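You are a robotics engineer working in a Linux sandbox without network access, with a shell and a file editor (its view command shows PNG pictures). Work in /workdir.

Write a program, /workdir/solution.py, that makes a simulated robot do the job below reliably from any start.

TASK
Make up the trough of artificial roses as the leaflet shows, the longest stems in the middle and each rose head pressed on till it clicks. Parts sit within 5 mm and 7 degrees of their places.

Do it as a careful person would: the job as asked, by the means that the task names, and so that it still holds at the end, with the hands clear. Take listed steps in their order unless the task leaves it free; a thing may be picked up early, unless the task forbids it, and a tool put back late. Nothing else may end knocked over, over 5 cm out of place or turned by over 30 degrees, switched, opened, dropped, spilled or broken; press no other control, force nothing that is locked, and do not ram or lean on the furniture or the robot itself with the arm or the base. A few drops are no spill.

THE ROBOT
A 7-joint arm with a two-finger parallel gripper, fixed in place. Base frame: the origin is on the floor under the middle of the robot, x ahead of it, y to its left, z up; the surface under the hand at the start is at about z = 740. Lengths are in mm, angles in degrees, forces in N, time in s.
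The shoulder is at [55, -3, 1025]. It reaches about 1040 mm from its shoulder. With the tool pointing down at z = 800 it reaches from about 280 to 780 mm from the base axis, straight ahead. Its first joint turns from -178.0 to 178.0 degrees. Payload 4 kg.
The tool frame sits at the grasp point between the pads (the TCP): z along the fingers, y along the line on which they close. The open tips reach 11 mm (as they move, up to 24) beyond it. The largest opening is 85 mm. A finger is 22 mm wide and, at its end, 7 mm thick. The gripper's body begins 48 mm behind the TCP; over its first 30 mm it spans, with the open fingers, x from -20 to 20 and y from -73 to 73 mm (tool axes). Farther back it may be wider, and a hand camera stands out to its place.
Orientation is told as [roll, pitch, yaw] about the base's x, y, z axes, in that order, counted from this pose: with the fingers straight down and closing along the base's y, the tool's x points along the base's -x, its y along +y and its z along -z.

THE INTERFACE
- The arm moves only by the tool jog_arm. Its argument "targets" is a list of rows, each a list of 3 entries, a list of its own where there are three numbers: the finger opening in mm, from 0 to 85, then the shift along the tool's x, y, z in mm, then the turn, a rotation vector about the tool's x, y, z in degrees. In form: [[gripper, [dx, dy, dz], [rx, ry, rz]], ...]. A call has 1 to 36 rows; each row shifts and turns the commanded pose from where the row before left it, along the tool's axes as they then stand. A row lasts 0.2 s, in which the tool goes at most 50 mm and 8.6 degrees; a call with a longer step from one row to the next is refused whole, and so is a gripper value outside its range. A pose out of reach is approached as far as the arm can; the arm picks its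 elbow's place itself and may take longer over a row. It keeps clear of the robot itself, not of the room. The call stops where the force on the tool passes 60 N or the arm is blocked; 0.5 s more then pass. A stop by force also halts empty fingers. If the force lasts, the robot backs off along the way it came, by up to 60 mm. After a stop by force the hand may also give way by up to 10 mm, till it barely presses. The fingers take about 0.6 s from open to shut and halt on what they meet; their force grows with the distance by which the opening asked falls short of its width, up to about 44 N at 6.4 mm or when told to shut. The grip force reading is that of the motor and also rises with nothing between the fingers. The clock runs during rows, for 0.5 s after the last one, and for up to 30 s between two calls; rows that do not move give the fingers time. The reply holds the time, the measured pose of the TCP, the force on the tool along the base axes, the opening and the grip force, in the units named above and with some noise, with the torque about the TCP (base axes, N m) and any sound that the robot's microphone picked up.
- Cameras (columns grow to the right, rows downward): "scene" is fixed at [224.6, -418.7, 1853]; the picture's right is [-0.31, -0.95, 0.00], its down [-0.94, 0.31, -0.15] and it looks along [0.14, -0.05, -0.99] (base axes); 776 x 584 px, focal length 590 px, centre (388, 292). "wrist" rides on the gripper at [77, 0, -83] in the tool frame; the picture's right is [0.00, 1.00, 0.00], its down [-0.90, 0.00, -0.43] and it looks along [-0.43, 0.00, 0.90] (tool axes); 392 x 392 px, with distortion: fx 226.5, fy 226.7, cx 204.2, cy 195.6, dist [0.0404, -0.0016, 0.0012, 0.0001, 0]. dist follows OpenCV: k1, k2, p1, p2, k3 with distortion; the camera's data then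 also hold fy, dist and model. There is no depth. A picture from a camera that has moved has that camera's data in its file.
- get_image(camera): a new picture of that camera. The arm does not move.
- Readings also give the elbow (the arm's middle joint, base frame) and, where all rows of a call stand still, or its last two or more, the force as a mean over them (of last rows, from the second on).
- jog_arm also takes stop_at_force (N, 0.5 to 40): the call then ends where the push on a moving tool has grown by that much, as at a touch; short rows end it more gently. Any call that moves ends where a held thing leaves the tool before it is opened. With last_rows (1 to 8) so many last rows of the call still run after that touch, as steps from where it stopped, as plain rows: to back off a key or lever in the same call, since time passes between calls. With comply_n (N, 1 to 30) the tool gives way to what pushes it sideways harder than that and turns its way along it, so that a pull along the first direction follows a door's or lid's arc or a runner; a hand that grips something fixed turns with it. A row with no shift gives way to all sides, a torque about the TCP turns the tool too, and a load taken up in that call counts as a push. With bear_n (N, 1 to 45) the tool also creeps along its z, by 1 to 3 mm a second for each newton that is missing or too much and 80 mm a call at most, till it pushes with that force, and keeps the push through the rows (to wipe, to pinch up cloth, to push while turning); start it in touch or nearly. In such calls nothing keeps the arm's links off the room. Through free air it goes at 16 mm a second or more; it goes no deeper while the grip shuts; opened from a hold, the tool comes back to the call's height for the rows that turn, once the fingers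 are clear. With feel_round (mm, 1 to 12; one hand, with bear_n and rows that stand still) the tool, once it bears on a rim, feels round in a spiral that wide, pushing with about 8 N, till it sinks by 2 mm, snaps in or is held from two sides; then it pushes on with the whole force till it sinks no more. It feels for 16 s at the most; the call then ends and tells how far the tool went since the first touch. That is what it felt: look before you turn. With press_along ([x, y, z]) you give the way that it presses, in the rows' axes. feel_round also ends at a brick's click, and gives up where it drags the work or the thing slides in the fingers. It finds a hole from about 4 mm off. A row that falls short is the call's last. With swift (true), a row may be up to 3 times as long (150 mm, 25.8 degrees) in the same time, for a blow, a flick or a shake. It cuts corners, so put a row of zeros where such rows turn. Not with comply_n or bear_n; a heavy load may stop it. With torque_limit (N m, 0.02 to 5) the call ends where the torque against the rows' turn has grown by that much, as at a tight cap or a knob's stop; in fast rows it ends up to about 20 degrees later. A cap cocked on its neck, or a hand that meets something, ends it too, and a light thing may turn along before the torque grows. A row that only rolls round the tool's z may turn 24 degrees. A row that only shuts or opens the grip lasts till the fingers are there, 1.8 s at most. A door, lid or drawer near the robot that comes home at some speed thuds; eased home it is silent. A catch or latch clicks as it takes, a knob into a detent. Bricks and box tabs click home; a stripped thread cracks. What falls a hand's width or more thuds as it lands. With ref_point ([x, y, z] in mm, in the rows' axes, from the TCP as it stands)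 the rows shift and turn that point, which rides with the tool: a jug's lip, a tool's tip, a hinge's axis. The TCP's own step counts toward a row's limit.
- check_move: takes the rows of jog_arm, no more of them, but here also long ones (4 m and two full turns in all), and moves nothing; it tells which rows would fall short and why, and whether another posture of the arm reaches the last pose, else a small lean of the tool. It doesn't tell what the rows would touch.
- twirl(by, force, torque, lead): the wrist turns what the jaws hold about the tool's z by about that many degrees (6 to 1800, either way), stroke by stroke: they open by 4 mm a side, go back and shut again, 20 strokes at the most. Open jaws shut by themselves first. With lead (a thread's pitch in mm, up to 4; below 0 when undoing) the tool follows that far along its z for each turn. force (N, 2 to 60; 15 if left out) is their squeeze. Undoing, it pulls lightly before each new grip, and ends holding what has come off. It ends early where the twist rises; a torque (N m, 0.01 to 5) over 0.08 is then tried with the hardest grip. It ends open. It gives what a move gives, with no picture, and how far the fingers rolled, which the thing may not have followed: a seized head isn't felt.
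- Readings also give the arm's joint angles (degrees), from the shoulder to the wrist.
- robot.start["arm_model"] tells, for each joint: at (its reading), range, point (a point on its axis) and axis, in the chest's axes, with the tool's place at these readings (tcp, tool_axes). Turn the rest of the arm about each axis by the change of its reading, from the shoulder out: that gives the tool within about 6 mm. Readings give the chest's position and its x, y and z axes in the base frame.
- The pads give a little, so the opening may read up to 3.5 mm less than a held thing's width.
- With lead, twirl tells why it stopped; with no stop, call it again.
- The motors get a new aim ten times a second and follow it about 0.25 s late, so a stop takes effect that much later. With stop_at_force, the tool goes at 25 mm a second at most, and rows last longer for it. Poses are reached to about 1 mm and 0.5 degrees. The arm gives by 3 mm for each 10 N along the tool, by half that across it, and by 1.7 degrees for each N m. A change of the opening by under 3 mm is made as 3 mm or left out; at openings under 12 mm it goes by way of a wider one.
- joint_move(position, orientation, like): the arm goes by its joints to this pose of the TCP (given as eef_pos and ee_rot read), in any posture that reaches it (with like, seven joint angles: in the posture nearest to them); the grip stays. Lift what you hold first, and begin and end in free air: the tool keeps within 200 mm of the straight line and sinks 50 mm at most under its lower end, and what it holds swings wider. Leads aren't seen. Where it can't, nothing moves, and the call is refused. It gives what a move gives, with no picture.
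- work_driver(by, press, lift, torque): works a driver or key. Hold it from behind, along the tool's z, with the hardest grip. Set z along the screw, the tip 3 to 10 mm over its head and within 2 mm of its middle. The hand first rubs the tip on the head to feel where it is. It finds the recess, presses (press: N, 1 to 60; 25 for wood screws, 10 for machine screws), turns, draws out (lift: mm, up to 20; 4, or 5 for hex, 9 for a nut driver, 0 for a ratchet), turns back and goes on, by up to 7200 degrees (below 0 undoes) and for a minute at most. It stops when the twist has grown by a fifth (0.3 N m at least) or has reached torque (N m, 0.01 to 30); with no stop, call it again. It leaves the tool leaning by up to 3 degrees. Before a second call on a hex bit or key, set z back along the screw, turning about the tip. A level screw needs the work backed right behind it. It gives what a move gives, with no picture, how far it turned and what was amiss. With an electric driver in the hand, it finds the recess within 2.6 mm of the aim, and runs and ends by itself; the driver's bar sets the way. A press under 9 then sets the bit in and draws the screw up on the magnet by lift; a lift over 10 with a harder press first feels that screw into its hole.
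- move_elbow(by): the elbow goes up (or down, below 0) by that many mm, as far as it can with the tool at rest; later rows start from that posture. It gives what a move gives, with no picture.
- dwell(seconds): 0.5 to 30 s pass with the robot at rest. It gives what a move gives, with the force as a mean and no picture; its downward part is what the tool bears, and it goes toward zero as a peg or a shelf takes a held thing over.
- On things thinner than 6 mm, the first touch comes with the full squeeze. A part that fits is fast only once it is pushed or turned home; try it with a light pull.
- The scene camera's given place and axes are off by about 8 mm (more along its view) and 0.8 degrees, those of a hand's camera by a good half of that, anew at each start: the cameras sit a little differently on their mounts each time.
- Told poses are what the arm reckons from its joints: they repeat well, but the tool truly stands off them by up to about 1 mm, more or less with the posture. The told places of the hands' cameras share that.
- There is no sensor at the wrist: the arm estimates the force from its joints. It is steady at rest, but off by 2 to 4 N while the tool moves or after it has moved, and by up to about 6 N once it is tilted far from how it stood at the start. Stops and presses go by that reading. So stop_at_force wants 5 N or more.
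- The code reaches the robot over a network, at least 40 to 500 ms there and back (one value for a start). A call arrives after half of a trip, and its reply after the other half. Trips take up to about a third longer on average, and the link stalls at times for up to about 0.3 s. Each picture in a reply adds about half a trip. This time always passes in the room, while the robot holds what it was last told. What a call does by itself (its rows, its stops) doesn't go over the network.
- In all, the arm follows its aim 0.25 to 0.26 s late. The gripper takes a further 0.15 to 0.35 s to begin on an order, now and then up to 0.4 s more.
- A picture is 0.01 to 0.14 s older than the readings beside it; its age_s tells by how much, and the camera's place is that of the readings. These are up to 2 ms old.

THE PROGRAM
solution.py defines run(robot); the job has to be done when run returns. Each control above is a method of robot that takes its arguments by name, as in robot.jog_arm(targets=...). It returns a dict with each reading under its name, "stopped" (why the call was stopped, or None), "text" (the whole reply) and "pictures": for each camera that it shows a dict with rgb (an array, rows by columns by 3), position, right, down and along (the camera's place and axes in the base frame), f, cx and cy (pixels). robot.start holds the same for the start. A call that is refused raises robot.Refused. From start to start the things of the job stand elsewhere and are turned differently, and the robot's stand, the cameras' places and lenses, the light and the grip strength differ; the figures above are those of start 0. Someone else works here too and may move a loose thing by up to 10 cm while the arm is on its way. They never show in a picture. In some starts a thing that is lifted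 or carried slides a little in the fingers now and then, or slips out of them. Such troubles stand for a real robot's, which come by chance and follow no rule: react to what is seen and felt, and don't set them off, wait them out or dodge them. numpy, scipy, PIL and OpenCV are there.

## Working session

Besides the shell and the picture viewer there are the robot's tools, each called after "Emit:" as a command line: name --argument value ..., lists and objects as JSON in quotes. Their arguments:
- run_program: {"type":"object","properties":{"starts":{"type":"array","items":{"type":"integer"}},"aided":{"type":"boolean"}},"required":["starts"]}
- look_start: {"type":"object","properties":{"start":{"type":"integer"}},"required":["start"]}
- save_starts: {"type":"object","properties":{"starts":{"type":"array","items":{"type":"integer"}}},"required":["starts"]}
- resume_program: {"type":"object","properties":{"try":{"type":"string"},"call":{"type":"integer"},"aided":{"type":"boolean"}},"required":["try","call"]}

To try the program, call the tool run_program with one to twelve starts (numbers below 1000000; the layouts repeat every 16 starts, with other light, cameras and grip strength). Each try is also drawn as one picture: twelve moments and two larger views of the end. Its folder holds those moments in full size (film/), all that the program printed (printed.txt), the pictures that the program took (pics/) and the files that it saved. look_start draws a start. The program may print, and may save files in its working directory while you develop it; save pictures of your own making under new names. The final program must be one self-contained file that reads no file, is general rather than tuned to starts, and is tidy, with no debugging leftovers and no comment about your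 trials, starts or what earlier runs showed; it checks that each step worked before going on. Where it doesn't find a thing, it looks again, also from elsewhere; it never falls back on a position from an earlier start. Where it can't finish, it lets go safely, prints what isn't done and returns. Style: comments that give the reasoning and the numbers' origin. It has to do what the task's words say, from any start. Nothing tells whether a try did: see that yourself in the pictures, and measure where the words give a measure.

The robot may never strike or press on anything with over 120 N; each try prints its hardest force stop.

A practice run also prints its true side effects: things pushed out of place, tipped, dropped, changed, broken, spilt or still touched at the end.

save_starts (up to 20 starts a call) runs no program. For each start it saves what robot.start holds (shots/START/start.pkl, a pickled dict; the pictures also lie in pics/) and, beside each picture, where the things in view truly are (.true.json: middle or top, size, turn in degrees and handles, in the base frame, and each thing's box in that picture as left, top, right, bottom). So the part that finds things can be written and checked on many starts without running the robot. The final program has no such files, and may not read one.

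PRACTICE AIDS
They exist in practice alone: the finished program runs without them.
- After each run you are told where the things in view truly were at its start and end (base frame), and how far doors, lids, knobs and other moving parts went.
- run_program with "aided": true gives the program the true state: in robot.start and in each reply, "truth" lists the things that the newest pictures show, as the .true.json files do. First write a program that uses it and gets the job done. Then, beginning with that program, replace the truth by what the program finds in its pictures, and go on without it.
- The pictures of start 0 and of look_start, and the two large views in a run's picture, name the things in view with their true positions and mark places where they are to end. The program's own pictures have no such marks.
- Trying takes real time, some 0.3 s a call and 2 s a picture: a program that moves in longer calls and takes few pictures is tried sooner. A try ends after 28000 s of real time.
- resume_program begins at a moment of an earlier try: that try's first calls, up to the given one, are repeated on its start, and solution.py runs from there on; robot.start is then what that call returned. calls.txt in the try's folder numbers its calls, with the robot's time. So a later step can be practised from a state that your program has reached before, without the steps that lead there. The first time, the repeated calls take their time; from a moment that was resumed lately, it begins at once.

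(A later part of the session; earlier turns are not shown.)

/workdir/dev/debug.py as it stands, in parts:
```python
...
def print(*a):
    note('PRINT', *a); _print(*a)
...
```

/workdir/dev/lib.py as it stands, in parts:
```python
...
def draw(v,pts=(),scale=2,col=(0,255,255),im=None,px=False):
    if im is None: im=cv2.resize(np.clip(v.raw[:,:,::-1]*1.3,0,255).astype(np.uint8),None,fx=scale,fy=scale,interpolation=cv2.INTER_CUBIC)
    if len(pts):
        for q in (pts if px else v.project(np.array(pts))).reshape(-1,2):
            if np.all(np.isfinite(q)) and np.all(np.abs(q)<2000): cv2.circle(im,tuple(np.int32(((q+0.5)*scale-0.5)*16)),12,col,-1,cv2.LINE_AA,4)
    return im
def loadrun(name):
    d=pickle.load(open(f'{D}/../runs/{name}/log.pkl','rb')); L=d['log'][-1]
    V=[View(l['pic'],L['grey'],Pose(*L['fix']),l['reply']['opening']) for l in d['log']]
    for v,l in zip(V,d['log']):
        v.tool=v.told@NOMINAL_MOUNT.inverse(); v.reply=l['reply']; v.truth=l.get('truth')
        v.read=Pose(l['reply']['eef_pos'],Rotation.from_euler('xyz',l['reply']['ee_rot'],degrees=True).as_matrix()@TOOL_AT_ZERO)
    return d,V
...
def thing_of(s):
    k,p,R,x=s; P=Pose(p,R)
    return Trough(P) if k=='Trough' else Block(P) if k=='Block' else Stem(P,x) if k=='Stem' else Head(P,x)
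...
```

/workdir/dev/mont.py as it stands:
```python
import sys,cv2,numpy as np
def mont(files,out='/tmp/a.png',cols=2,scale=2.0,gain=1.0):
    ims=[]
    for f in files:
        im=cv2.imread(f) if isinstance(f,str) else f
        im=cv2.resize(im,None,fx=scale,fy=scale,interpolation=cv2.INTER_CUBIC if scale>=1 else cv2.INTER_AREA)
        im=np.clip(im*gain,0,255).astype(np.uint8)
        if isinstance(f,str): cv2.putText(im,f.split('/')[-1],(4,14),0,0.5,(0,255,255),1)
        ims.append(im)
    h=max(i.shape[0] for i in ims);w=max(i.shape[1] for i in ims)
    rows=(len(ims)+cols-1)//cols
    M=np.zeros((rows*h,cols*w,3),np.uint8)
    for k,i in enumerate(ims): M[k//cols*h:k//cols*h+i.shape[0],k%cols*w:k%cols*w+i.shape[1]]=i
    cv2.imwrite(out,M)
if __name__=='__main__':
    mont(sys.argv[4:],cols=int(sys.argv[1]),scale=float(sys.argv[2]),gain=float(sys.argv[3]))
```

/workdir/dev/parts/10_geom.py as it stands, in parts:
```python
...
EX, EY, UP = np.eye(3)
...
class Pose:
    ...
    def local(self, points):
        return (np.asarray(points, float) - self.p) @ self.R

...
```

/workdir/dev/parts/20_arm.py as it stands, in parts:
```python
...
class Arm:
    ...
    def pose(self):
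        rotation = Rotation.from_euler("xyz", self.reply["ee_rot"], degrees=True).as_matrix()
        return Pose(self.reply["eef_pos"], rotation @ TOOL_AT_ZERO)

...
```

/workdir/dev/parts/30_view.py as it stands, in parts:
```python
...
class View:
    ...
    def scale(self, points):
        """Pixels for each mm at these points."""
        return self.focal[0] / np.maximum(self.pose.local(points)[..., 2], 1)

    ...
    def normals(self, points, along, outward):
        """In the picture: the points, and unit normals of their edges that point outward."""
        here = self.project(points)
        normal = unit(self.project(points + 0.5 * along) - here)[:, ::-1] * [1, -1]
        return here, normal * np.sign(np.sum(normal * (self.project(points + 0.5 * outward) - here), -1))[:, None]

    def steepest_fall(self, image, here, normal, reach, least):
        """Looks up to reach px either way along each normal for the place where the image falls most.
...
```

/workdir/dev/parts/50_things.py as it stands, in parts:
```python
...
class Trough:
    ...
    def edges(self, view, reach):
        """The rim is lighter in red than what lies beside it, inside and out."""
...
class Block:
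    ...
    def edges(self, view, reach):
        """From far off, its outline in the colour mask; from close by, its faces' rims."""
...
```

Emit:
run_program --starts '[0,1,3,4,8,13]' --aided true

```text
start 0: the program ran to its end; ended at 180 s after 136 calls; force stops 0; side effects: moss block is still touched; picture: runs/015_start0/film.png
truly, at the start (base frame, mm): moss block middle [416.0, -408.0, 774.0], turned -107.0 degrees; moss block middle [447.0, -653.0, 774.0], turned -135.0 degrees; short stem middle [530.0, -183.0, 815.0], turned -135.0 degrees; medium stem middle [585.0, -237.0, 831.0], turned -135.0 degrees; long stem middle [590.0, -349.0, 845.0], turned -135.0 degrees; long stem middle [532.0, -290.0, 846.0], turned -135.0 degrees; medium stem middle [642.0, -294.0, 831.0], turned -135.0 degrees; short stem middle [476.0, -236.0, 815.0], turned -135.0 degrees; yellow rose head middle [219.0, -601.0, 787.0], turned -135.0 degrees; pink rose head middle [223.0, -711.0, 787.0], turned -135.0 degrees; white rose head middle [163.0, -545.0, 787.0], turned -135.0 degrees; white rose head middle [166.0, -654.0, 787.0], turned -135.0 degrees; pink rose head middle [109.0, -598.0, 787.0], turned -135.0 degrees; yellow rose head middle [276.0, -658.0, 787.0], turned -135.0 degrees; flower kit board middle [414.0, -484.0, 758.0], turned -135.0 degrees; flower trough middle [450.0, -521.0, 772.0], turned -135.0 degrees
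truly, at the end (base frame, mm): moss block middle [505.0, -466.0, 782.0], turned -135.0 degrees; moss block middle [440.0, -641.0, 858.0], turned -122.0 degrees; short stem middle [530.0, -183.0, 815.0], turned -135.0 degrees; medium stem middle [585.0, -237.0, 831.0], turned -135.0 degrees; long stem middle [590.0, -349.0, 845.0], turned -135.0 degrees; long stem middle [532.0, -290.0, 846.0], turned -135.0 degrees; medium stem middle [642.0, -294.0, 831.0], turned -135.0 degrees; short stem middle [476.0, -236.0, 815.0], turned -135.0 degrees; yellow rose head middle [219.0, -601.0, 787.0], turned -135.0 degrees; pink rose head middle [223.0, -711.0, 787.0], turned -135.0 degrees; white rose head middle [163.0, -545.0, 787.0], turned -135.0 degrees; white rose head middle [166.0, -654.0, 787.0], turned -135.0 degrees; pink rose head middle [109.0, -598.0, 787.0], turned -135.0 degrees; yellow rose head middle [276.0, -658.0, 787.0], turned -135.0 degrees; flower trough middle [450.0, -521.0, 772.0], turned -135.0 degrees; flower kit board middle [414.0, -484.0, 758.0], turned -135.0 degrees
Looking again, as the block does not go into its bay.
bot) if robot.start['clock'] > 0 else _run(robot)
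                                                    ~~~~^^^^^^^
  File "solution.py", line 1770, in run
    Job(robot).work()
    ~~~~~~~~~~~~~~~^^
  File "solution.py", line 1765, in work
    self.hand.put_back()
    ~~~~~~~~~~~~~~~~~~^^
  File "solution.py", line 1662, in put_back
    self.lower(self.origin, 35, 7)
    ~~~~~~~~~~^^^^^^^^^^^^^^^^^^^^
  File "solution.py", line 1842, in lower
    left = _lower(self, end, *a, **k); note('lower left', round(left, 1), 'force', self.arm.force.round(1)); return left
  File "solution.py", line 1650, in lower
    arm.travel(tool.shifted((height + 12) * end.z), self.scene.shapes())
    ~~~~~~~~~~^^^^^^^^^^^^^^^^^^^^^^^^^^^^^^^^^^^^^^^^^^^^^^^^^^^^^^^^^^
  File "solution.py", line 422, in travel
    raise Setback(f"a move ended early: {stopped}")
<run_path>.Setback: a move ended early: fell short

pics 36 calls 136 cpu 16 wall 254 clock 165.7

start 1: the program ran to its end; ended at 771 s after 498 calls; force stops 0; side effects: none; picture: runs/015_start1/film.png
truly, at the start (base frame, mm): moss block middle [582.0, -377.0, 774.0], turned -135.0 degrees; moss block middle [447.0, -511.0, 774.0], turned -135.0 degrees; short stem middle [530.0, -42.0, 815.0], turned -135.0 degrees; medium stem middle [585.0, -96.0, 831.0], turned -135.0 degrees; long stem middle [590.0, -208.0, 845.0], turned -135.0 degrees; long stem middle [533.0, -151.0, 845.0], turned -135.0 degrees; medium stem middle [642.0, -153.0, 831.0], turned -135.0 degrees; short stem middle [476.0, -95.0, 815.0], turned -135.0 degrees; yellow rose head middle [219.0, -460.0, 787.0], turned -135.0 degrees; pink rose head middle [223.0, -569.0, 787.0], turned -135.0 degrees; white rose head middle [163.0, -403.0, 787.0], turned -135.0 degrees;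 white rose head middle [166.0, -513.0, 787.0], turned -135.0 degrees; pink rose head middle [110.0, -456.0, 787.0], turned -135.0 degrees; yellow rose head middle [276.0, -516.0, 787.0], turned -135.0 degrees; flower trough middle [450.0, -380.0, 772.0], turned -135.0 degrees; flower kit board middle [414.0, -343.0, 758.0], turned -135.0 degrees
truly, at the end (base frame, mm): moss block middle [505.0, -326.0, 782.0], turned -135.0 degrees; moss block middle [396.0, -436.0, 782.0], turned -135.0 degrees; short stem middle [358.0, -469.0, 835.0], turned 32.0 degrees; medium stem middle [510.0, -326.0, 850.0], turned -84.0 degrees; long stem middle [470.0, -366.0, 866.0], turned 161.0 degrees; long stem middle [433.0, -402.0, 866.0], turned 148.0 degrees; medium stem middle [393.0, -432.0, 850.0], turned 29.0 degrees; short stem middle [546.0, -291.0, 835.0], turned -86.0 degrees; yellow rose head middle [360.0, -472.0, 910.0], turned -105.0 degrees; pink rose head middle [392.0, -436.0, 940.0], turned -120.0 degrees; white rose head middle [474.0, -362.0, 970.0], turned -90.0 degrees; white rose head middle [437.0, -399.0, 970.0], turned -90.0 degrees; pink rose head middle [506.0, -327.0, 940.0], turned -120.0 degrees; yellow rose head middle [543.0, -293.0, 910.0], turned -105.0 degrees; flower trough middle [450.0, -380.0, 772.0], turned -135.0 degrees; flower kit board middle [414.0, -343.0, 758.0], turned -135.0 degrees
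pics 115 calls 498 cpu 28 wall 991 clock 754.9

start 3: the program ran to its end; ended at 246 s after 175 calls; force stops 0; side effects: none; picture: runs/015_start3/film.png
truly, at the start (base frame, mm): moss block middle [416.0, -351.0, 774.0], turned -19.0 degrees; moss block middle [483.0, -617.0, 774.0], turned -135.0 degrees; short stem middle [621.0, -82.0, 756.0], turned 88.0 degrees; medium stem middle [621.0, -202.0, 831.0], turned -135.0 degrees; long stem middle [625.0, -314.0, 845.0], turned -135.0 degrees; long stem middle [568.0, -255.0, 846.0], turned -135.0 degrees; medium stem middle [677.0, -259.0, 831.0], turned -135.0 degrees; short stem middle [491.0, -259.0, 765.0], turned -172.0 degrees; yellow rose head middle [254.0, -566.0, 787.0], turned -135.0 degrees; pink rose head middle [258.0, -675.0, 787.0], turned -135.0 degrees; white rose head middle [198.0, -509.0, 787.0], turned -135.0 degrees; white rose head middle [201.0, -619.0, 787.0], turned -135.0 degrees; pink rose head middle [145.0, -562.0, 787.0], turned -135.0 degrees; yellow rose head middle [311.0, -622.0, 787.0], turned -135.0 degrees; flower kit board middle [449.0, -449.0, 758.0], turned -135.0 degrees; flower trough middle [486.0, -486.0, 772.0], turned -135.0 degrees
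truly, at the end (base frame, mm): moss block middle [539.0, -430.0, 800.0], turned -135.0 degrees; moss block middle [431.0, -541.0, 803.0], turned -135.0 degrees; short stem middle [621.0, -82.0, 756.0], turned 88.0 degrees; medium stem middle [621.0, -202.0, 831.0], turned -135.0 degrees; long stem middle [625.0, -314.0, 845.0], turned -135.0 degrees; long stem middle [568.0, -255.0, 846.0], turned -135.0 degrees; medium stem middle [677.0, -259.0, 831.0], turned -135.0 degrees; short stem middle [491.0, -259.0, 765.0], turned -172.0 degrees; yellow rose head middle [254.0, -566.0, 787.0], turned -135.0 degrees; pink rose head middle [258.0, -675.0, 787.0], turned -135.0 degrees; white rose head middle [198.0, -509.0, 787.0], turned -135.0 degrees; white rose head middle [201.0, -619.0, 787.0], turned -135.0 degrees; pink rose head middle [145.0, -562.0, 787.0], turned -135.0 degrees; yellow rose head middle [311.0, -622.0, 787.0], turned -135.0 degrees; flower trough middle [485.0, -485.0, 772.0], turned -135.0 degrees; flower kit board middle [449.0, -449.0, 758.0], turned -135.0 degrees
Looking again, as the moss block is not where it was.
un
    Job(robot).work()
    ~~~~~~~~~~~~~~~^^
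  File "solution.py", line 1760, in work
    step(place)
    ~~~~^^^^^^^
  File "solution.py", line 1857, in step
    return inner(self, place)
  File "solution.py", line 1717, in plant_stem
    stem = hand.take(STEMS[hole], spins(scene.hole(hole)))
  File "solution.py", line 1572, in take
    thing = min(things, key=lambda thing: self.choose_grip(thing, ends)[0])
  File "solution.py", line 1572, in <lambda>
    thing = min(things, key=lambda thing: self.choose_grip(thing, ends)[0])
                                          ~~~~~~~~~~~~~~~~^^^^^^^^^^^^^
  File "solution.py", line 1847, in choose_grip
    note('grip', thing.name, round(r[0]), r[1] and (r[1].p.round(), round(angle(r[1].z, -UP))), r[2:], f'{time.process_time() - t:.1f}s'); return r
                             ~~~~~^^^^^^
OverflowError: cannot convert float infinity to integer

pics 54 calls 175 cpu 27 wall 339 clock 245.6

start 4: the program ran to its end; ended at 226 s after 131 calls; force stops 0; side effects: none; picture: runs/015_start4/film.png
truly, at the start (base frame, mm): moss block middle [368.0, -354.0, 774.0], turned -44.0 degrees; moss block middle [640.0, -504.0, 770.0], turned 101.0 degrees; short stem middle [565.0, -77.0, 815.0], turned -135.0 degrees; medium stem middle [621.0, -131.0, 831.0], turned -135.0 degrees; long stem middle [751.0, -266.0, 758.0], turned -116.0 degrees; long stem middle [568.0, -184.0, 846.0], turned -135.0 degrees; medium stem middle [707.0, -220.0, 767.0], turned -14.0 degrees; short stem middle [491.0, -143.0, 764.0], turned 22.0 degrees; yellow rose head middle [254.0, -495.0, 787.0], turned -135.0 degrees; pink rose head middle [258.0, -605.0, 787.0], turned -135.0 degrees; white rose head middle [198.0, -438.0, 787.0], turned -135.0 degrees;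 white rose head middle [201.0, -548.0, 787.0], turned -135.0 degrees; pink rose head middle [145.0, -491.0, 787.0], turned -135.0 degrees; yellow rose head middle [311.0, -552.0, 787.0], turned -135.0 degrees
truly, at the end (base frame, mm): moss block middle [437.0, -290.0, 774.0], turned -42.0 degrees; moss block middle [640.0, -504.0, 770.0], turned 101.0 degrees; short stem middle [565.0, -77.0, 815.0], turned -135.0 degrees; medium stem middle [621.0, -131.0, 831.0], turned -135.0 degrees; long stem middle [751.0, -266.0, 758.0], turned -116.0 degrees; long stem middle [568.0, -184.0, 846.0], turned -135.0 degrees; medium stem middle [707.0, -220.0, 767.0], turned -14.0 degrees; short stem middle [491.0, -143.0, 764.0], turned 22.0 degrees; yellow rose head middle [254.0, -495.0, 787.0], turned -135.0 degrees; pink rose head middle [258.0, -605.0, 787.0], turned -135.0 degrees; white rose head middle [198.0, -438.0, 787.0], turned -135.0 degrees; white rose head middle [201.0, -548.0, 787.0], turned -135.0 degrees; pink rose head middle [145.0, -491.0, 787.0], turned -135.0 degrees; yellow rose head middle [311.0, -552.0, 787.0], turned -135.0 degrees; flower trough middle [486.0, -415.0, 772.0], turned -135.0 degrees; flower kit board middle [449.0, -378.0, 758.0], turned -135.0 degrees
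Looking again, as the fingers did not close on the moss block.
, line 1770, in run
    Job(robot).work()
    ~~~~~~~~~~~~~~~^^
  File "solution.py", line 1760, in work
    step(place)
    ~~~~^^^^^^^
  File "solution.py", line 1857, in step
    return inner(self, place)
  File "solution.py", line 1699, in seat_block
    block = hand.take(Block.name, ends())
  File "solution.py", line 1572, in take
    thing = min(things, key=lambda thing: self.choose_grip(thing, ends)[0])
  File "solution.py", line 1572, in <lambda>
    thing = min(things, key=lambda thing: self.choose_grip(thing, ends)[0])
                                          ~~~~~~~~~~~~~~~~^^^^^^^^^^^^^
  File "solution.py", line 1847, in choose_grip
    note('grip', thing.name, round(r[0]), r[1] and (r[1].p.round(), round(angle(r[1].z, -UP))), r[2:], f'{time.process_time() - t:.1f}s'); return r
                             ~~~~~^^^^^^
OverflowError: cannot convert float infinity to integer

pics 43 calls 131 cpu 35 wall 265 clock 225.5

start 8: the program ran to its end; ended at 212 s after 158 calls; force stops 0; side effects: none; picture: runs/015_start8/film.png
truly, at the start (base frame, mm): moss block middle [409.0, -344.0, 774.0], turned -150.0 degrees; moss block middle [447.0, -582.0, 774.0], turned -135.0 degrees; short stem middle [530.0, -113.0, 815.0], turned -135.0 degrees; medium stem middle [585.0, -167.0, 831.0], turned -135.0 degrees; long stem middle [717.0, -339.0, 764.0], turned 69.0 degrees; long stem middle [532.0, -219.0, 846.0], turned -135.0 degrees; medium stem middle [693.0, -235.0, 767.0], turned -20.0 degrees; short stem middle [477.0, -166.0, 815.0], turned -135.0 degrees; yellow rose head middle [219.0, -530.0, 787.0], turned -135.0 degrees; pink rose head middle [223.0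, -640.0, 787.0], turned -135.0 degrees; white rose head middle [163.0, -474.0, 787.0], turned -135.0 degrees; white rose head middle [166.0, -583.0, 787.0], turned -135.0 degrees; pink rose head middle [109.0, -527.0, 787.0], turned -135.0 degrees; yellow rose head middle [276.0, -587.0, 787.0], turned -135.0 degrees; flower kit board middle [414.0, -414.0, 758.0], turned -135.0 degrees
truly, at the end (base frame, mm): moss block middle [504.0, -396.0, 782.0], turned 45.0 degrees; moss block middle [488.0, -508.0, 774.0], turned -135.0 degrees; short stem middle [530.0, -113.0, 815.0], turned -135.0 degrees; medium stem middle [585.0, -167.0, 831.0], turned -135.0 degrees; long stem middle [717.0, -339.0, 764.0], turned 69.0 degrees; long stem middle [532.0, -219.0, 846.0], turned -135.0 degrees; medium stem middle [693.0, -235.0, 767.0], turned -20.0 degrees; short stem middle [476.0, -166.0, 815.0], turned -135.0 degrees; yellow rose head middle [219.0, -530.0, 787.0], turned -135.0 degrees; pink rose head middle [223.0, -640.0, 787.0], turned -135.0 degrees; white rose head middle [163.0, -474.0, 787.0], turned -135.0 degrees; white rose head middle [166.0, -583.0, 787.0], turned -135.0 degrees; pink rose head middle [109.0, -527.0, 787.0], turned -135.0 degrees; yellow rose head middle [276.0, -587.0, 787.0], turned -135.0 degrees; flower trough middle [450.0, -451.0, 772.0], turned -135.0 degrees; flower kit board middle [414.0, -414.0, 758.0], turned -135.0 degrees
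Looking again, as the moss block is not where it was.
, line 1770, in run
    Job(robot).work()
    ~~~~~~~~~~~~~~~^^
  File "solution.py", line 1760, in work
    step(place)
    ~~~~^^^^^^^
  File "solution.py", line 1857, in step
    return inner(self, place)
  File "solution.py", line 1699, in seat_block
    block = hand.take(Block.name, ends())
  File "solution.py", line 1572, in take
    thing = min(things, key=lambda thing: self.choose_grip(thing, ends)[0])
  File "solution.py", line 1572, in <lambda>
    thing = min(things, key=lambda thing: self.choose_grip(thing, ends)[0])
                                          ~~~~~~~~~~~~~~~~^^^^^^^^^^^^^
  File "solution.py", line 1847, in choose_grip
    note('grip', thing.name, round(r[0]), r[1] and (r[1].p.round(), round(angle(r[1].z, -UP))), r[2:], f'{time.process_time() - t:.1f}s'); return r
                             ~~~~~^^^^^^
OverflowError: cannot convert float infinity to integer

pics 51 calls 158 cpu 28 wall 305 clock 211.9

start 13: the program ran to its end; ended at 190 s after 142 calls; force stops 0; side effects: none; picture: runs/015_start13/film.png
truly, at the start (base frame, mm): moss block middle [368.0, -241.0, 774.0], turned 54.0 degrees; moss block middle [602.0, -536.0, 765.0], turned -154.0 degrees; short stem middle [530.0, -42.0, 815.0], turned -135.0 degrees; medium stem middle [585.0, -96.0, 831.0], turned -135.0 degrees; long stem middle [720.0, -228.0, 764.0], turned 104.0 degrees; long stem middle [532.0, -149.0, 846.0], turned -135.0 degrees; medium stem middle [691.0, -161.0, 767.0], turned -140.0 degrees; short stem middle [477.0, -95.0, 815.0], turned -135.0 degrees; yellow rose head middle [219.0, -460.0, 787.0], turned -135.0 degrees; pink rose head middle [223.0, -569.0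, 787.0], turned -135.0 degrees; white rose head middle [163.0, -403.0, 787.0], turned -135.0 degrees; white rose head middle [166.0, -513.0, 787.0], turned -135.0 degrees; pink rose head middle [110.0, -456.0, 787.0], turned -135.0 degrees; yellow rose head middle [276.0, -516.0, 787.0], turned -135.0 degrees; flower trough middle [450.0, -380.0, 772.0], turned -135.0 degrees; flower kit board middle [414.0, -343.0, 758.0], turned -135.0 degrees
truly, at the end (base frame, mm): moss block middle [505.0, -324.0, 782.0], turned 45.0 degrees; moss block middle [592.0, -544.0, 765.0], turned -146.0 degrees; short stem middle [530.0, -42.0, 815.0], turned -135.0 degrees; medium stem middle [585.0, -96.0, 831.0], turned -135.0 degrees; long stem middle [720.0, -228.0, 764.0], turned 104.0 degrees; long stem middle [532.0, -149.0, 846.0], turned -135.0 degrees; medium stem middle [691.0, -161.0, 767.0], turned -140.0 degrees; short stem middle [477.0, -95.0, 815.0], turned -135.0 degrees; yellow rose head middle [219.0, -460.0, 787.0], turned -135.0 degrees; pink rose head middle [223.0, -569.0, 787.0], turned -135.0 degrees; white rose head middle [163.0, -403.0, 787.0], turned -135.0 degrees; white rose head middle [166.0, -513.0, 787.0], turned -135.0 degrees; pink rose head middle [109.0, -456.0, 787.0], turned -135.0 degrees; yellow rose head middle [276.0, -516.0, 787.0], turned -135.0 degrees; flower trough middle [450.0, -380.0, 772.0], turned -135.0 degrees; leaflet middle [396.0, -791.0, 873.0], turned -136.0 degrees
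Looking again, as a move ended early: stopped in row 4: the held thing left the tool; the commanded pose is now the measured one.
, line 1770, in run
    Job(robot).work()
    ~~~~~~~~~~~~~~~^^
  File "solution.py", line 1760, in work
    step(place)
    ~~~~^^^^^^^
  File "solution.py", line 1857, in step
    return inner(self, place)
  File "solution.py", line 1699, in seat_block
    block = hand.take(Block.name, ends())
  File "solution.py", line 1572, in take
    thing = min(things, key=lambda thing: self.choose_grip(thing, ends)[0])
  File "solution.py", line 1572, in <lambda>
    thing = min(things, key=lambda thing: self.choose_grip(thing, ends)[0])
                                          ~~~~~~~~~~~~~~~~^^^^^^^^^^^^^
  File "solution.py", line 1847, in choose_grip
    note('grip', thing.name, round(r[0]), r[1] and (r[1].p.round(), round(angle(r[1].z, -UP))), r[2:], f'{time.process_time() - t:.1f}s'); return r
                             ~~~~~^^^^^^
OverflowError: cannot convert float infinity to integer

pics 45 calls 142 cpu 24 wall 252 clock 189.7
```

```bash
cd /workdir; sed -i 's/round(r\[0\]), r\[1\]/np.round(r[0]), r[1]/' dev/debug.py; cat > dev/n.sh <<'E'
#!/bin/bash
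# notes, condensed
for d in "$@"; do echo "## $d"; sed -e "s/stopped in row \([0-9]*\): the force on the tool changed.*tool got/TOUCH r\1/" -e 's/; the commanded pose is now the measured one//' -e 's/array//' -e 's/  */ /g' -e 's/rose //g' /workdir/runs/$d/notes.txt | grep -v '^ [a-z].* err\['; done
E
chmod +x dev/n.sh; dev/n.sh 015_start1 | sed -n '/press_head 0/,$p' | grep -v grip; dev/n.sh 015_start0 015_start3 | cut -c1-170
```

```text
[310|p78] ===== press_head 0 clock 449.2
[318|p80] measure 49 [79, 80] yellow head err[-1.1 0. -0.3] t0.0/0 q1.00 moved 3.7
[323|p81] measure 50 [79, 80, 81, 81, 81] yellow head err[-0.9 -0.4 -0.3] t0.0/0 q0.96 moved 0.4
[332|p83] gauge 51 yellow head err[-0.7 -0.7 -0.5] t0.3/0 q0.22 tip moved [-0.7 0.2 0.3] [-0.1 -0.3 0. ]
[334|p84] gauge 52 yellow head err[-0.1 -0.9 -0.7] t0.9/1 q0.12 tip moved [ 1. 0.5 -0.6] [-0.3 0.6 0.1]
[334|p84] measure 53 [83, 84] short stem err[-6.5 1.3 0.6] t3.0/0 q0.78 moved 3.1
[339|p84] jog_arm TOUCH r7 [ 2. -0. 4.] [542.6, -292.1, 925.1] 42.4 []
[339|p84] lower left 5.6 force [ 1.7 -0.3 3.9]
[340|p84] jog_arm None [ 1. -4. 25.] [544.5, -292.5, 922.8] 42.4 ['heard: snap']
[343|p84] ===== press_head 5 clock 505.5
[352|p86] measure 54 [85, 86] yellow head err[-0.3 0.5 -0.3] t0.0/0 q0.98 moved 5.6
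[360|p87] measure 55 [85, 86, 87, 87, 87] yellow head err[-0.3 0.4 -0.3] t0.0/0 q0.99 moved 0.2
[367|p89] gauge 56 yellow head err[-1.1 -1.4 -0.1] t0.8/0 q0.22 tip moved [-1.1 -0. 0.5] [ 0. -0.5 -0. ]
[369|p90] gauge 57 yellow head err[-1.2 -0.7 -0.9] t0.4/0 q0.18 tip moved [ 0.5 -0.3 -0.3] [ 0.2 0.3 -0.1]
[369|p90] measure 58 [89, 90] short stem err[ 2.1 -3.2 0.7] t1.8/0 q0.83 moved 3.7
[374|p90] jog_arm TOUCH r7 [ 1. -2. 5.] [358.9, -470.6, 925.9] 42.4 []
[374|p90] lower left 6.2 force [ 0.7 -2. 5.4]
[375|p90] jog_arm None [-1. 0. 23.] [360.2, -471.5, 923.7] 42.4 ['heard: snap']
[378|p90] ===== press_head 1 clock 562.4
[388|p92] measure 59 [91, 92] pink head err[-0.8 -0.1 -0.3] t0.0/0 q0.86 moved 1.2
[392|p93] measure 60 [91, 92, 93, 93, 93] pink head err[-0.9 -0.2 -0.3] t0.0/0 q0.92 moved 0.0
[400|p95] gauge 61 pink head err[-1.1 -0.5 -0.1] t0.4/1 q0.22 tip moved [-0.5 0.2 0.2] [-0.1 -0.3 0. ]
[402|p96] gauge 62 pink head err[-1.2 -0.1 -0.7] t0.3/0 q0.00 tip moved [-0. -0. 0.] [-0. -0. -0.]
[402|p96] measure 63 [95, 96] medium stem err[-5.3 -0.3 0.6] t0.6/0 q0.84 moved 0.3
[407|p96] jog_arm TOUCH r7 [ 0. -1. 3.] [506.2, -326.7, 955.6] 43.5 []
[407|p96] lower left 6.0 force [ 0.3 -1.4 3.1]
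[408|p96] jog_arm None [ 0. -1. 25.] [506.9, -327.0, 953.7] 43.5 ['heard: snap']
[411|p96] ===== press_head 4 clock 619.0
[419|p98] measure 64 [97, 98] pink head err[-0.9 0.1 -0.3] t0.0/0 q1.00 moved 2.1
[423|p99] measure 65 [97, 98, 99, 99, 99] pink head err[-0.9 -0.5 -0.3] t0.0/0 q0.85 moved 0.6
[430|p101] gauge 66 pink head err[-1.8 -0.6 -1.4] t0.6/0 q0.20 tip moved [-0.8 -0.1 0.4] [ 0.1 -0.4 -0. ]
[432|p102] gauge 67 pink head err[-3. -1.2 -0.5] t0.4/1 q0.11 tip moved [-1.1 0. 0.5] [-0. -0.5 0. ]
[432|p102] measure 68 [101, 102] medium stem err[-1.7 -1.1 0.6] t0.4/0 q0.70 moved 1.2
[437|p102] jog_arm TOUCH r7 [2. 0. 5.] [395.7, -432.6, 955.0] 42.4 []
[437|p102] lower left 5.4 force [2.2 0.1 5.2]
[438|p102] jog_arm None [-1. -1. 26.] [396.3, -433.4, 952.9] 42.4 ['heard: snap']
[441|p102] ===== press_head 2 clock 677.6
[447|p104] measure 69 [103, 104] white head err[-1. -0.2 -0.3] t0.0/0 q1.00 moved 1.3
[450|p105] measure 70 [103, 104, 105, 105, 105] white head err[-1.1 -0.1 -0.3] t0.0/0 q0.99 moved 0.1
[457|p107] gauge 71 white head err[-0.8 -0.3 0.3] t0.2/1 q0.22 tip moved [-0.3 -0.2 0.1] [ 0.1 -0.1 -0. ]
[459|p108] gauge 72 white head err[-1.1 -0. 0.2] t0.3/1 q0.18 tip moved [ 0.2 0.3 -0.1] [-0.2 0.2 0.1]
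[459|p108] measure 73 [107, 108] long stem err[ 0.7 3.3 -0.4] t1.0/2 q0.78 moved 2.8
[464|p108] jog_arm TOUCH r7 [ 2. -2. 3.] [474.9, -360.9, 985.7] 42.4 []
[464|p108] lower left 6.2 force [ 1.7 -2.2 3.2]
[465|p108] jog_arm None [ 1. -0. 23.] [475.6, -361.4, 983.6] 42.4 ['heard: snap']
[468|p108] ===== press_head 3 clock 716.5
[474|p110] measure 74 [109, 110] white head err[-0.1 0.8 -0.3] t0.0/0 q0.89 moved 4.7
[479|p111] measure 75 [109, 110, 111, 111, 111] white head err[-0.2 0.4 -0.3] t0.0/0 q0.81 moved 0.4
[486|p113] gauge 76 white head err[-0.9 -0.1 -1. ] t0.2/1 q0.17 tip moved [-0.7 -0.2 0.3] [ 0.1 -0.3 -0. ]
[488|p114] gauge 77 white head err[ 0.7 -0.2 -0.5] t0.7/1 q0.28 tip moved [ 1. 0.6 -0.5] [-0.3 0.6 0.1]
[488|p114] measure 78 [113, 114] long stem err[ 1.7 3.5 -0.4] t1.6/2 q0.70 moved 1.6
[493|p114] jog_arm TOUCH r7 [ 0. -0. 2.] [440.0, -396.7, 985.5] 42.4 []
[493|p114] lower left 6.0 force [ 0.3 -0.2 2. ]
[494|p114] jog_arm None [ 1. 0. 25.] [439.7, -397.7, 983.2] 42.4 ['heard: snap']
## 015_start0
[49|p16] survey table 739.4 missing [] 
[49|p16] ===== seat_block 0 clock 59.2
[49|p16] grip moss block 79 (([ 0., 0., 29.]), 0) (10, 72) 0.2s
[49|p16] grip moss block 20 (([ 0., 0., 29.]), 0) (0, 72) 0.2s
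[54|p18] measure 1 [17, 18] moss block err[ 0.5 -0.6 -0.5] t0.7/0 q0.92 moved 2.1
[54|p18] grip moss block 20 (([ 0., 0., 29.]), 0) (0, 72) 0.2s
[58|p19] measure 2 [17, 18, 19, 19, 19] moss block err[ 0.6 -0.3 -0.2] t0.9/0 q0.95 moved 0.5
[65|p21] gauge 3 moss block err[ 1.5 1.4 -0.6] t0.8/1 q0.71 tip moved [-1.5 -0.2 1.4] [-0.1 0.4 -0.1]
[67|p22] gauge 4 moss block err[ 1.5 1. -1.2] t0.5/1 q0.70 tip moved [-0.5 0.2 0.3] [-0.2 -0.1 0.2]
[67|p22] measure 5 [21, 22] trough err[ 0.1 -0.5 -0.1] t0.0/0 q1.00 moved 0.7
[72|p22] jog_arm TOUCH r6 [-0. -1. 1.] [503.3, -468.9, 848.3] 50.0 []
[72|p22] lower left 25.7 force [-0.1 -0.8 0.6]
[75|p23] gauge 6 moss block err[ 0.5 0.2 -0.4] t0.8/1 q0.91 tip moved [ 1.9 -0.2 -0.7] [-0. 0.7 -0.1]
[78|p24] gauge 7 moss block err[ 0.6 0.5 -0.5] t0.2/0 q0.76 tip moved [-0.2 0.3 0.3] [-0.2 -0.2 0.1]
[78|p24] measure 8 [23, 24] trough err[ 0.2 -0.5 0.1] t0.0/0 q1.00 moved 0.2
[83|p24] lower left 0.7 force [1.6 0.6 0.4]
[89|p25] measure 9 [25] trough err[0.9 0.1 0.1] t0.0/0 q0.86 moved 0.9
[89|p25] confirm [25] moss block err[-0.1 -0.7 0.1] t0.0/0 0.618421052631579
[89|p25] ===== seat_block 1 clock 112.7
[89|p25] grip moss block 80 (([ 0., 0., 29.]), 0) (10, 72) 0.2s
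[96|p27] measure 10 [26, 27] moss block err[ 1.4 0.6 -0.7] t1.4/0 q0.75 moved 2.5
[96|p27] grip moss block 77 (([ 0., 0., 29.]), 0) (10, 60) 0.2s
[99|p28] measure 11 [26, 27, 28, 28, 28] moss block err[ 0.9 0.3 -0.2] t1.3/0 q0.85 moved 0.9
[106|p30] gauge 12 moss block err[ 3.1 -2.1 -2.5] t0.5/11 q0.62 tip moved [-0.2 -0.7 2.1] [ 0.1 -0.5 -0.1]
[108|p31] gauge 13 moss block err[ 2.8 -1.7 -4. ] t0.4/12 q0.83 tip moved [0.4 0.2 1. ] [-0. 0.4 0.2]
[108|p31] measure 14 [30, 31] trough err[-0.1 -0.3 0.1] t0.0/0 q0.77 moved 1.1
[113|p31] jog_arm TOUCH r8 [-0. -1. 2.] [396.3, -576.7, 844.0] 52.8 []
[113|p31] lower left 19.8 force [-0.3 -1. 2. ]
[117|p32] gauge 15 moss block err[-2.7 2.3 -3.8] t0.3/12 q0.78 tip moved [-0.3 -0.3 -0.2] [ 0.1 0. -0.2]
[119|p33] gauge 16 moss block err[-3. 2.1 -3. ] t0.3/12 q0.85 tip moved [ 0.3 0.1 -0.3] [-0. 0.3 0.1]
[119|p33] measure 17 [32, 33] trough err[ 0.2 -0.6 0.1] t0.0/0 q1.01 moved 0.5
[124|p33] jog_arm TOUCH r8 [-3. -1. 0.] [396.8, -576.7, 844.4] 52.8 []
[124|p33] lower left 20.7 force [-2.8 -1. 0.1]
[127|p34] gauge 18 moss block err[-2.7 1.7 -3.9] t0.4/11 q0.82 tip moved [-0.3 -0.1 0.3] [-0. -0.3 -0.1]
[129|p35] gauge 19 moss block err[-2.7 1.8 -2.9] t0.6/12 q0.83 tip moved [ 0.4 0.1 -0.3] [-0. 0.3 0.1]
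[129|p35] measure 20 [34, 35] trough err[ 0.3 -0.3 0.1] t0.0/0 q1.00 moved 0.4
[134|p35] jog_arm TOUCH r7 [-1. -1. 1.] [396.2, -575.9, 844.3] 52.8 []
[134|p35] lower left 20.6 force [-1.1 -1.3 1.2]
[135|p35] PRINT Looking again, as the block does not go into its bay.
[136|p35] PRINT bot) if robot.start['clock'] > 0 else _run(robot)
 ~~~~^^^^^^^
 File "solution.py", line 1770, in run
 Job(robot).work()
 ~~~~~~~~~~~~~~~^^
 File "solution.py", line 1765, in work
 self.hand.put_back()
 ~~~~~~~~~~~~~~~~~~^^
 File "solution.py", line 1662, in put_back
 self.lower(self.origin, 35, 7)
 ~~~~~~~~~~^^^^^^^^^^^^^^^^^^^^
 File "solution.py", line 1842, in lower
 left = _lower(self, end, *a, **k); note('lower left', round(left, 1), 'force', self.arm.force.round(1)); return left
 File "solution.py", line 1650, in lower
 arm.travel(tool.shifted((height + 12) * end.z), self.scene.shapes())
 ~~~~~~~~~~^^^^^^^^^^^^^^^^^^^^^^^^^^^^^^^^^^^^^^^^^^^^^^^^^^^^^^^^^^
 File "solution.py", line 422, in travel
 raise Setback(f"a move ended early: {stopped}")
<run_path>.Setback: a move ended early: fell short

## 015_start3
[48|p17] survey table 739.2 missing [] 
[48|p17] ===== seat_block 0 clock 61.9
[48|p17] grip moss block 64 (([ 0., 0., 29.]), 0) (5, 60) 0.2s
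[48|p17] grip moss block 20 (([ 0., 0., 29.]), 0) (0, 72) 0.2s
[54|p19] measure 1 [18, 19] moss block err[-0.5 -0.4 0.3] t1.0/0 q0.78 moved 0.7
[54|p19] grip moss block 20 (([ 0., 0., 29.]), 0) (0, 72) 0.2s
[57|p20] measure FAILED 2 [18, 19, 20, 20, 20] moss block err[28.5 41.6 0.3] t1.0/0
[57|p20] PRINT Looking again, as the moss block is not where it was.
[85|p30] measure 3 [21, 22, 23, 24, 25, 26, 27, 28, 29, 30] trough [ 485.3 -486.9 771.3] t0.0 q0.98 moved 1.5
[105|p37] survey table 739.2 missing [] 
[105|p37] ===== seat_block 0 clock 141.1
[105|p37] grip moss block 20 (([ 0., 0., 29.]), 0) (0, 72) 0.2s
[105|p37] grip moss block 68 (([ 0., 0., 29.]), 0) (5, 72) 0.4s
[111|p39] measure 5 [38, 39] moss block err[ 0.2 -0.4 -0. ] t1.6/0 q0.75 moved 0.5
[111|p39] grip moss block 20 (([ 0., 0., 29.]), 0) (0, 72) 0.2s
[114|p40] measure 6 [38, 39, 40, 40, 40] moss block err[ 0.3 -0.1 -0.2] t1.0/0 q0.83 moved 0.4
[122|p42] gauge 7 moss block err[ 0.1 0.1 -1.1] t0.8/1 q0.78 tip moved [-0.2 -0. 0.5] [-0.1 -0.7 0.3]
[124|p43] gauge 8 moss block err[ 0.9 -0.3 -0.7] t0.2/1 q0.95 tip moved [-0. -0.1 0. ] [-0.1 0. -0.3]
[124|p43] measure 9 [42, 43] trough err[-4.4 -4.2 0.2] t0.0/0 q0.87 moved 5.1
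[129|p43] jog_arm TOUCH r6 [1. 0. 2.] [535.8, -435.0, 846.0] 50.1 []
[129|p43] lower left 24.3 force [0.8 0. 2. ]
[132|p44] gauge 10 moss block err[ 0.8 -0.6 -0. ] t2.7/3 q0.91 tip moved [ 0.2 -0.1 -0.3] [-0. 2.6 0.3]
[134|p45] gauge 11 moss block err[ 0.5 -0.3 -0.6] t0.2/0 q0.86 tip moved [-0. 0.2 -0. ] [-0.2 0. 0. ]
[134|p45] measure 12 [44, 45] trough err[-4.2 -4.3 0.3] t0.0/0 q0.99 moved 0.3
[139|p45] jog_arm TOUCH r11 [2. 0. 0.] [536.4, -435.8, 834.4] 50.1 []
[139|p45] lower left 12.9 force [2.3 0.2 0.4]
[145|p46] measure 13 [46] trough err[-0.4 -0.7 0.2] t0.0/0 q0.73 moved 5.3
[145|p46] confirm [46] moss block err[ 5.6 4.6 -18.8] t0.0/16 0.08571428571428572
[145|p46] ===== seat_block 1 clock 202.6
[145|p46] grip moss block 68 (([ 0., 0., 29.]), 0) (5, 60) 0.2s
[152|p48] measure 14 [47, 48] moss block err[ 0.7 -0.6 -1. ] t0.4/0 q0.71 moved 1.7
[152|p48] grip moss block 73 (([ 0., 0., 29.]), 0) (10, 60) 0.2s
[155|p49] measure 15 [47, 48, 49, 49, 49] moss block err[ 0.7 -0.8 -1.3] t1.0/0 q0.81 moved 0.4
[162|p51] gauge 16 moss block err[ 0.8 -0.3 -1.2] t5.3/6 q0.74 tip moved [ 1.1 -0.2 1.5] [0.1 5.9 0.1]
[164|p52] gauge 17 moss block err[ 1.7 2.8 -3.5] t16.0/21 q0.41 tip moved [-6.6 0.9 1.9] [ -0.1 -16.5 -0.9]
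[164|p52] measure 18 [51, 52] trough err[ 0.6 -0.2 0.3] t0.0/0 q0.83 moved 1.5
[169|p52] jog_arm TOUCH r11 [-0. 1. 2.] [431.5, -540.4, 831.2] 50.1 []
[169|p52] lower left 6.1 force [-0.2 0.8 1.6]
[175|p53] measure 19 [53] trough err[ 0.3 -0.7 0.3] t0.0/0 q0.52 moved 0.6
[175|p53] confirm [53] moss block err[ 0.4 1. -20.7] t0.0/13 0.04054054054054054
[175|p53] ===== plant_stem 0 clock 245.6
[175|p53] PRINT un
 Job(robot).work()
 ~~~~~~~~~~~~~~~^^
 File "solution.py", line 1760, in work
 step(place)
 ~~~~^^^^^^^
 File "solution.py", line 1857, in step
 return inner(self, place)
 File "solution.py", line 1717, in plant_stem
 stem = hand.take(STEMS[hole], spins(scene.hole(hole)))
 File "solution.py", line 1572, in take
 thing = min(things, key=lambda thing: self.choose_grip(thing, ends)[0])
 File "solution.py", line 1572, in <lambda>
 thing = min(things, key=lambda thing: self.choose_grip(thing, ends)[0])
 ~~~~~~~~~~~~~~~~^^^^^^^^^^^^^
 File "solution.py", line 1847, in choose_grip
 note('grip', thing.name, round(r[0]), r[1] and (r[1].p.round(), round(angle(r[1].z, -UP))), r[2:], f'{time.process_time() - t:.1f}s'); return r
 ~~~~~^^^^^^
OverflowError: cannot convert float infinity to integer
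```

View /workdir/runs/015_start1/film.png

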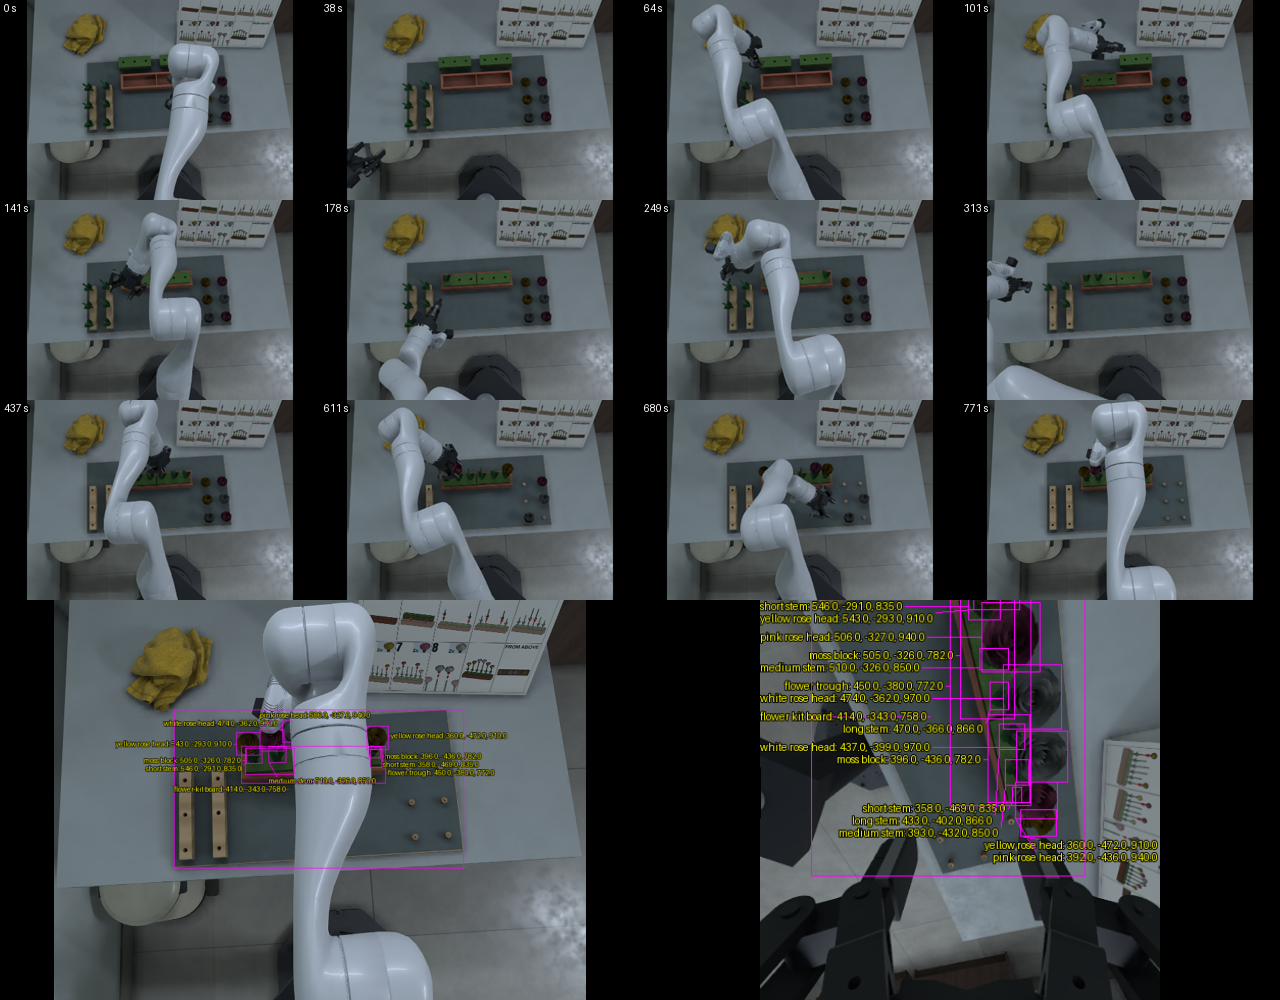

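```bash
cd /workdir; cat >> dev/lib.py <<'E'
def show_edges(v,th,reach=3,scale=2,im=None):
    im=draw(v,scale=scale,im=im)
    for e in th.edges(v,reach):
        if len(e.points): draw(v,th.pose(e.points),scale,(0,255,255),im); draw(v,e.pixels,scale,(255,0,255),im,px=True)
    return im
E
python3 - <<'E'
import sys,time; sys.path.insert(0,'/workdir/dev')
from lib import *
d,V=loadrun('015_start1')
for t in V[-1].truth: print(t['name'],t['centre'],t['tilt'],end='; ')
d,V=loadrun('015_start3')
F=d['fits'][9]; tr=thing_of(F['after'][0]); tb=thing_of(F['before'][0])
ims=[show_edges(V[i],tr) for i in F['views']]
ims+=[draw(V[i]) for i in (50,52)]
mont(ims,cols=2,scale=0.8)
E
```

```text
moss block [505.0, -326.0, 782.0] 0; moss block [397.0, -435.0, 782.0] 0; short stem [359.0, -468.0, 835.0] 0; medium stem [510.0, -326.0, 850.0] 0; long stem [470.0, -366.0, 866.0] 1; long stem [433.0, -402.0, 866.0] 2; medium stem [393.0, -431.0, 850.0] 2; short stem [546.0, -291.0, 835.0] 2; yellow rose head [361.0, -471.0, 910.0] 0; pink rose head [393.0, -434.0, 940.0] 2; white rose head [474.0, -362.0, 970.0] 1; white rose head [390.0, -371.0, 1001.0] 1; pink rose head [506.0, -327.0, 940.0] 0; flower trough [450.0, -380.0, 772.0] 0; flower kit board [414.0, -343.0, 758.0] 0; 
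```

View /tmp/a.png

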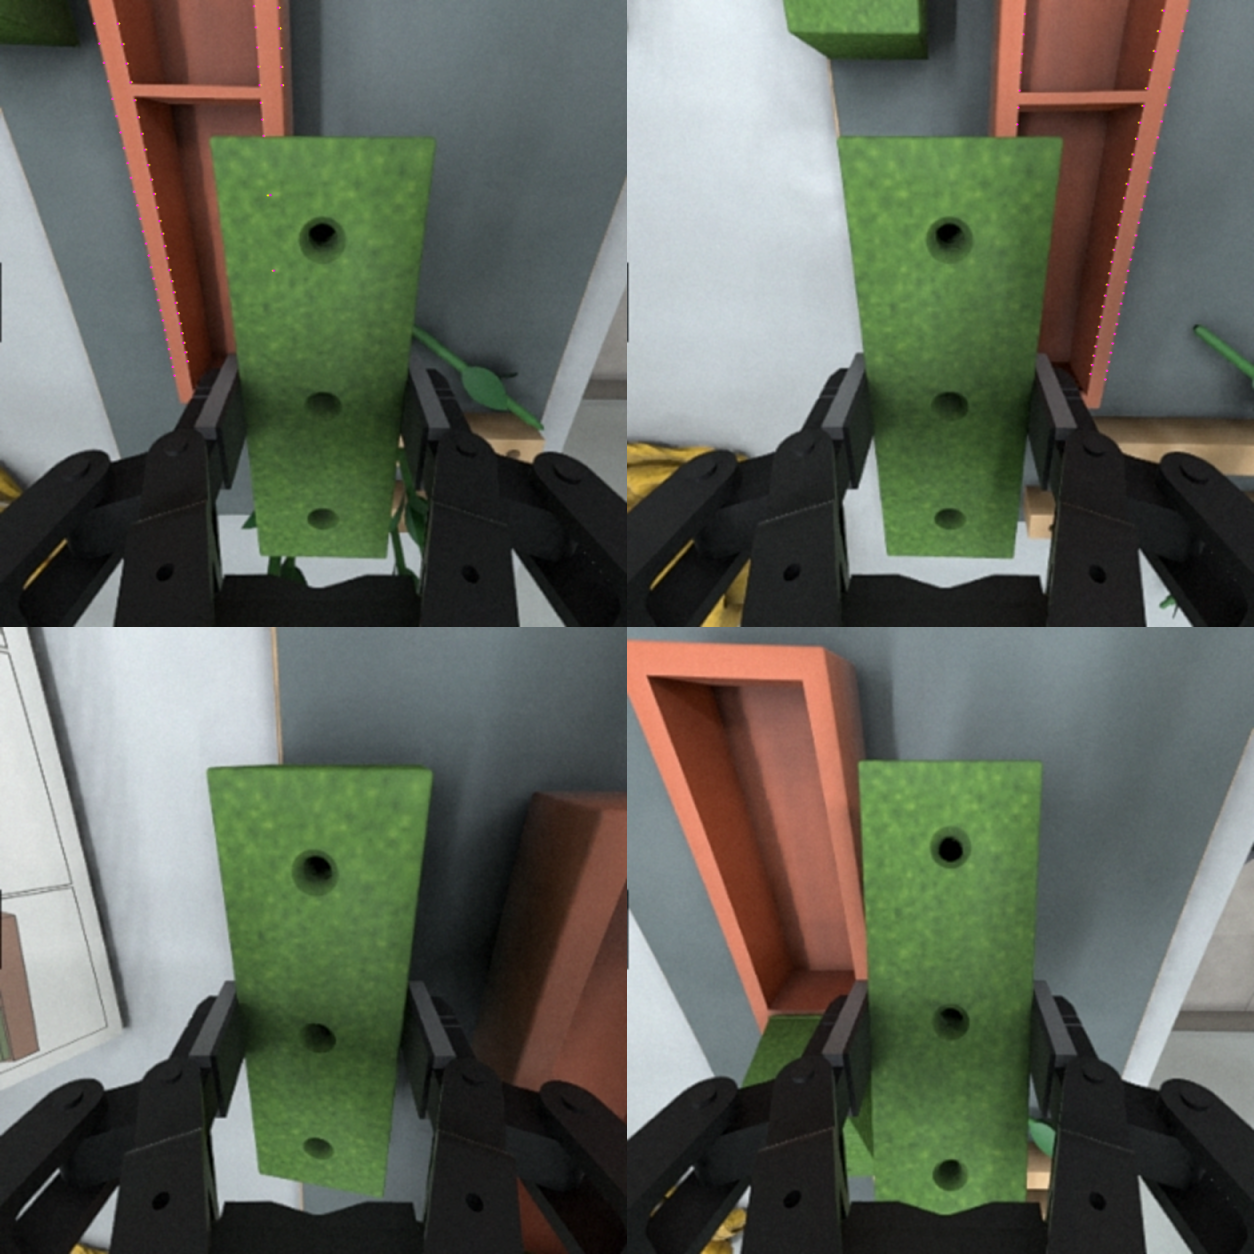

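```bash
cd /workdir; python3 - <<'E'
import sys,time; sys.path.insert(0,'/workdir/dev')
from lib import *
d,V=loadrun('015_start1')
mont([draw(V[i]) for i in (82,83,84,36,37,113)],cols=3,scale=0.68)
# divider
d,V=loadrun('015_start3')
F=d['fits'][13]; tr=thing_of(d['fits'][3]['after'][0])
for z in (0,-1,-2,-3,-4,-6):
  for w in (1.35,):
    out=[]
    for i in (18,19,38,39,42,43,21,24,27):
        v=V[i]
        ol=np.moveaxis(np.array([[(s*w,y,z),EY,s*EX] for s in (-1,1) for y in np.linspace(-20,20,9)]),1,0)
        here,n=v.normals(tr.pose(ol[0]),ol[1]@tr.pose.R.T,ol[2]@tr.pose.R.T)
        o=v.steepest_fall(v.rgb[...,0],here,n,5,0.02)/v.scale(tr.pose(ol[0]))
        out.append('%5.1f %5.1f'%(np.nanmedian(o[:9]),np.nanmedian(o[9:])))
    print(z,' | '.join(out))
print([tr.pose.local(V[i].pose.p).round().tolist() for i in (18,19,38,39,42,43,21,24,27)])
E
```

```text
0   1.5   0.3 |  -0.2   2.1 |   1.6  -0.1 |   0.5   1.4 |   1.8   0.0 |   2.0  -0.2 |   2.0   1.4 |   2.1   0.8 |   1.8   1.1
-1   1.6   0.1 |  -0.9   2.7 |   2.0  -0.5 |  -0.1   1.9 |   1.7   0.2 |   1.9  -0.1 |   1.9   1.5 |   2.6   0.3 |   1.8   1.1
-2   1.7   0.0 |  -1.6   3.4 |   2.4  -0.8 |  -0.6   2.5 |   1.6   0.3 |   1.8   0.0 |   1.9   1.5 |   3.2  -0.2 |   1.8   1.1
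-3   1.9  -0.1 |  -2.3   4.1 |   2.7  -1.2 |  -1.2   3.0 |   1.5   0.4 |   1.7   0.1 |   1.8   1.6 |   3.7  -0.8 |   1.8   1.1
-4   2.0  -0.2 |  -3.0   4.8 |   3.1  -1.5 |  -1.7   3.6 |   1.4   0.6 |   1.6   0.2 |   1.8   1.6 |   4.2  -1.3 |   1.9   1.1
-6   2.3  -0.5 |  -4.3   6.2 |   3.9  -2.3 |  -2.8   4.7 |   1.2   0.8 |   1.4   0.5 |   1.6   1.8 |   5.3  -2.3 |   1.9   1.1
[[31.0, -181.0, 239.0], [-188.0, -134.0, 210.0], [88.0, -143.0, 240.0], [-135.0, -171.0, 210.0], [-16.0, -54.0, 176.0], [-17.0, 51.0, 178.0], [-26.0, -153.0, 457.0], [212.0, -102.0, 408.0], [8.0, -82.0, 434.0]]
```

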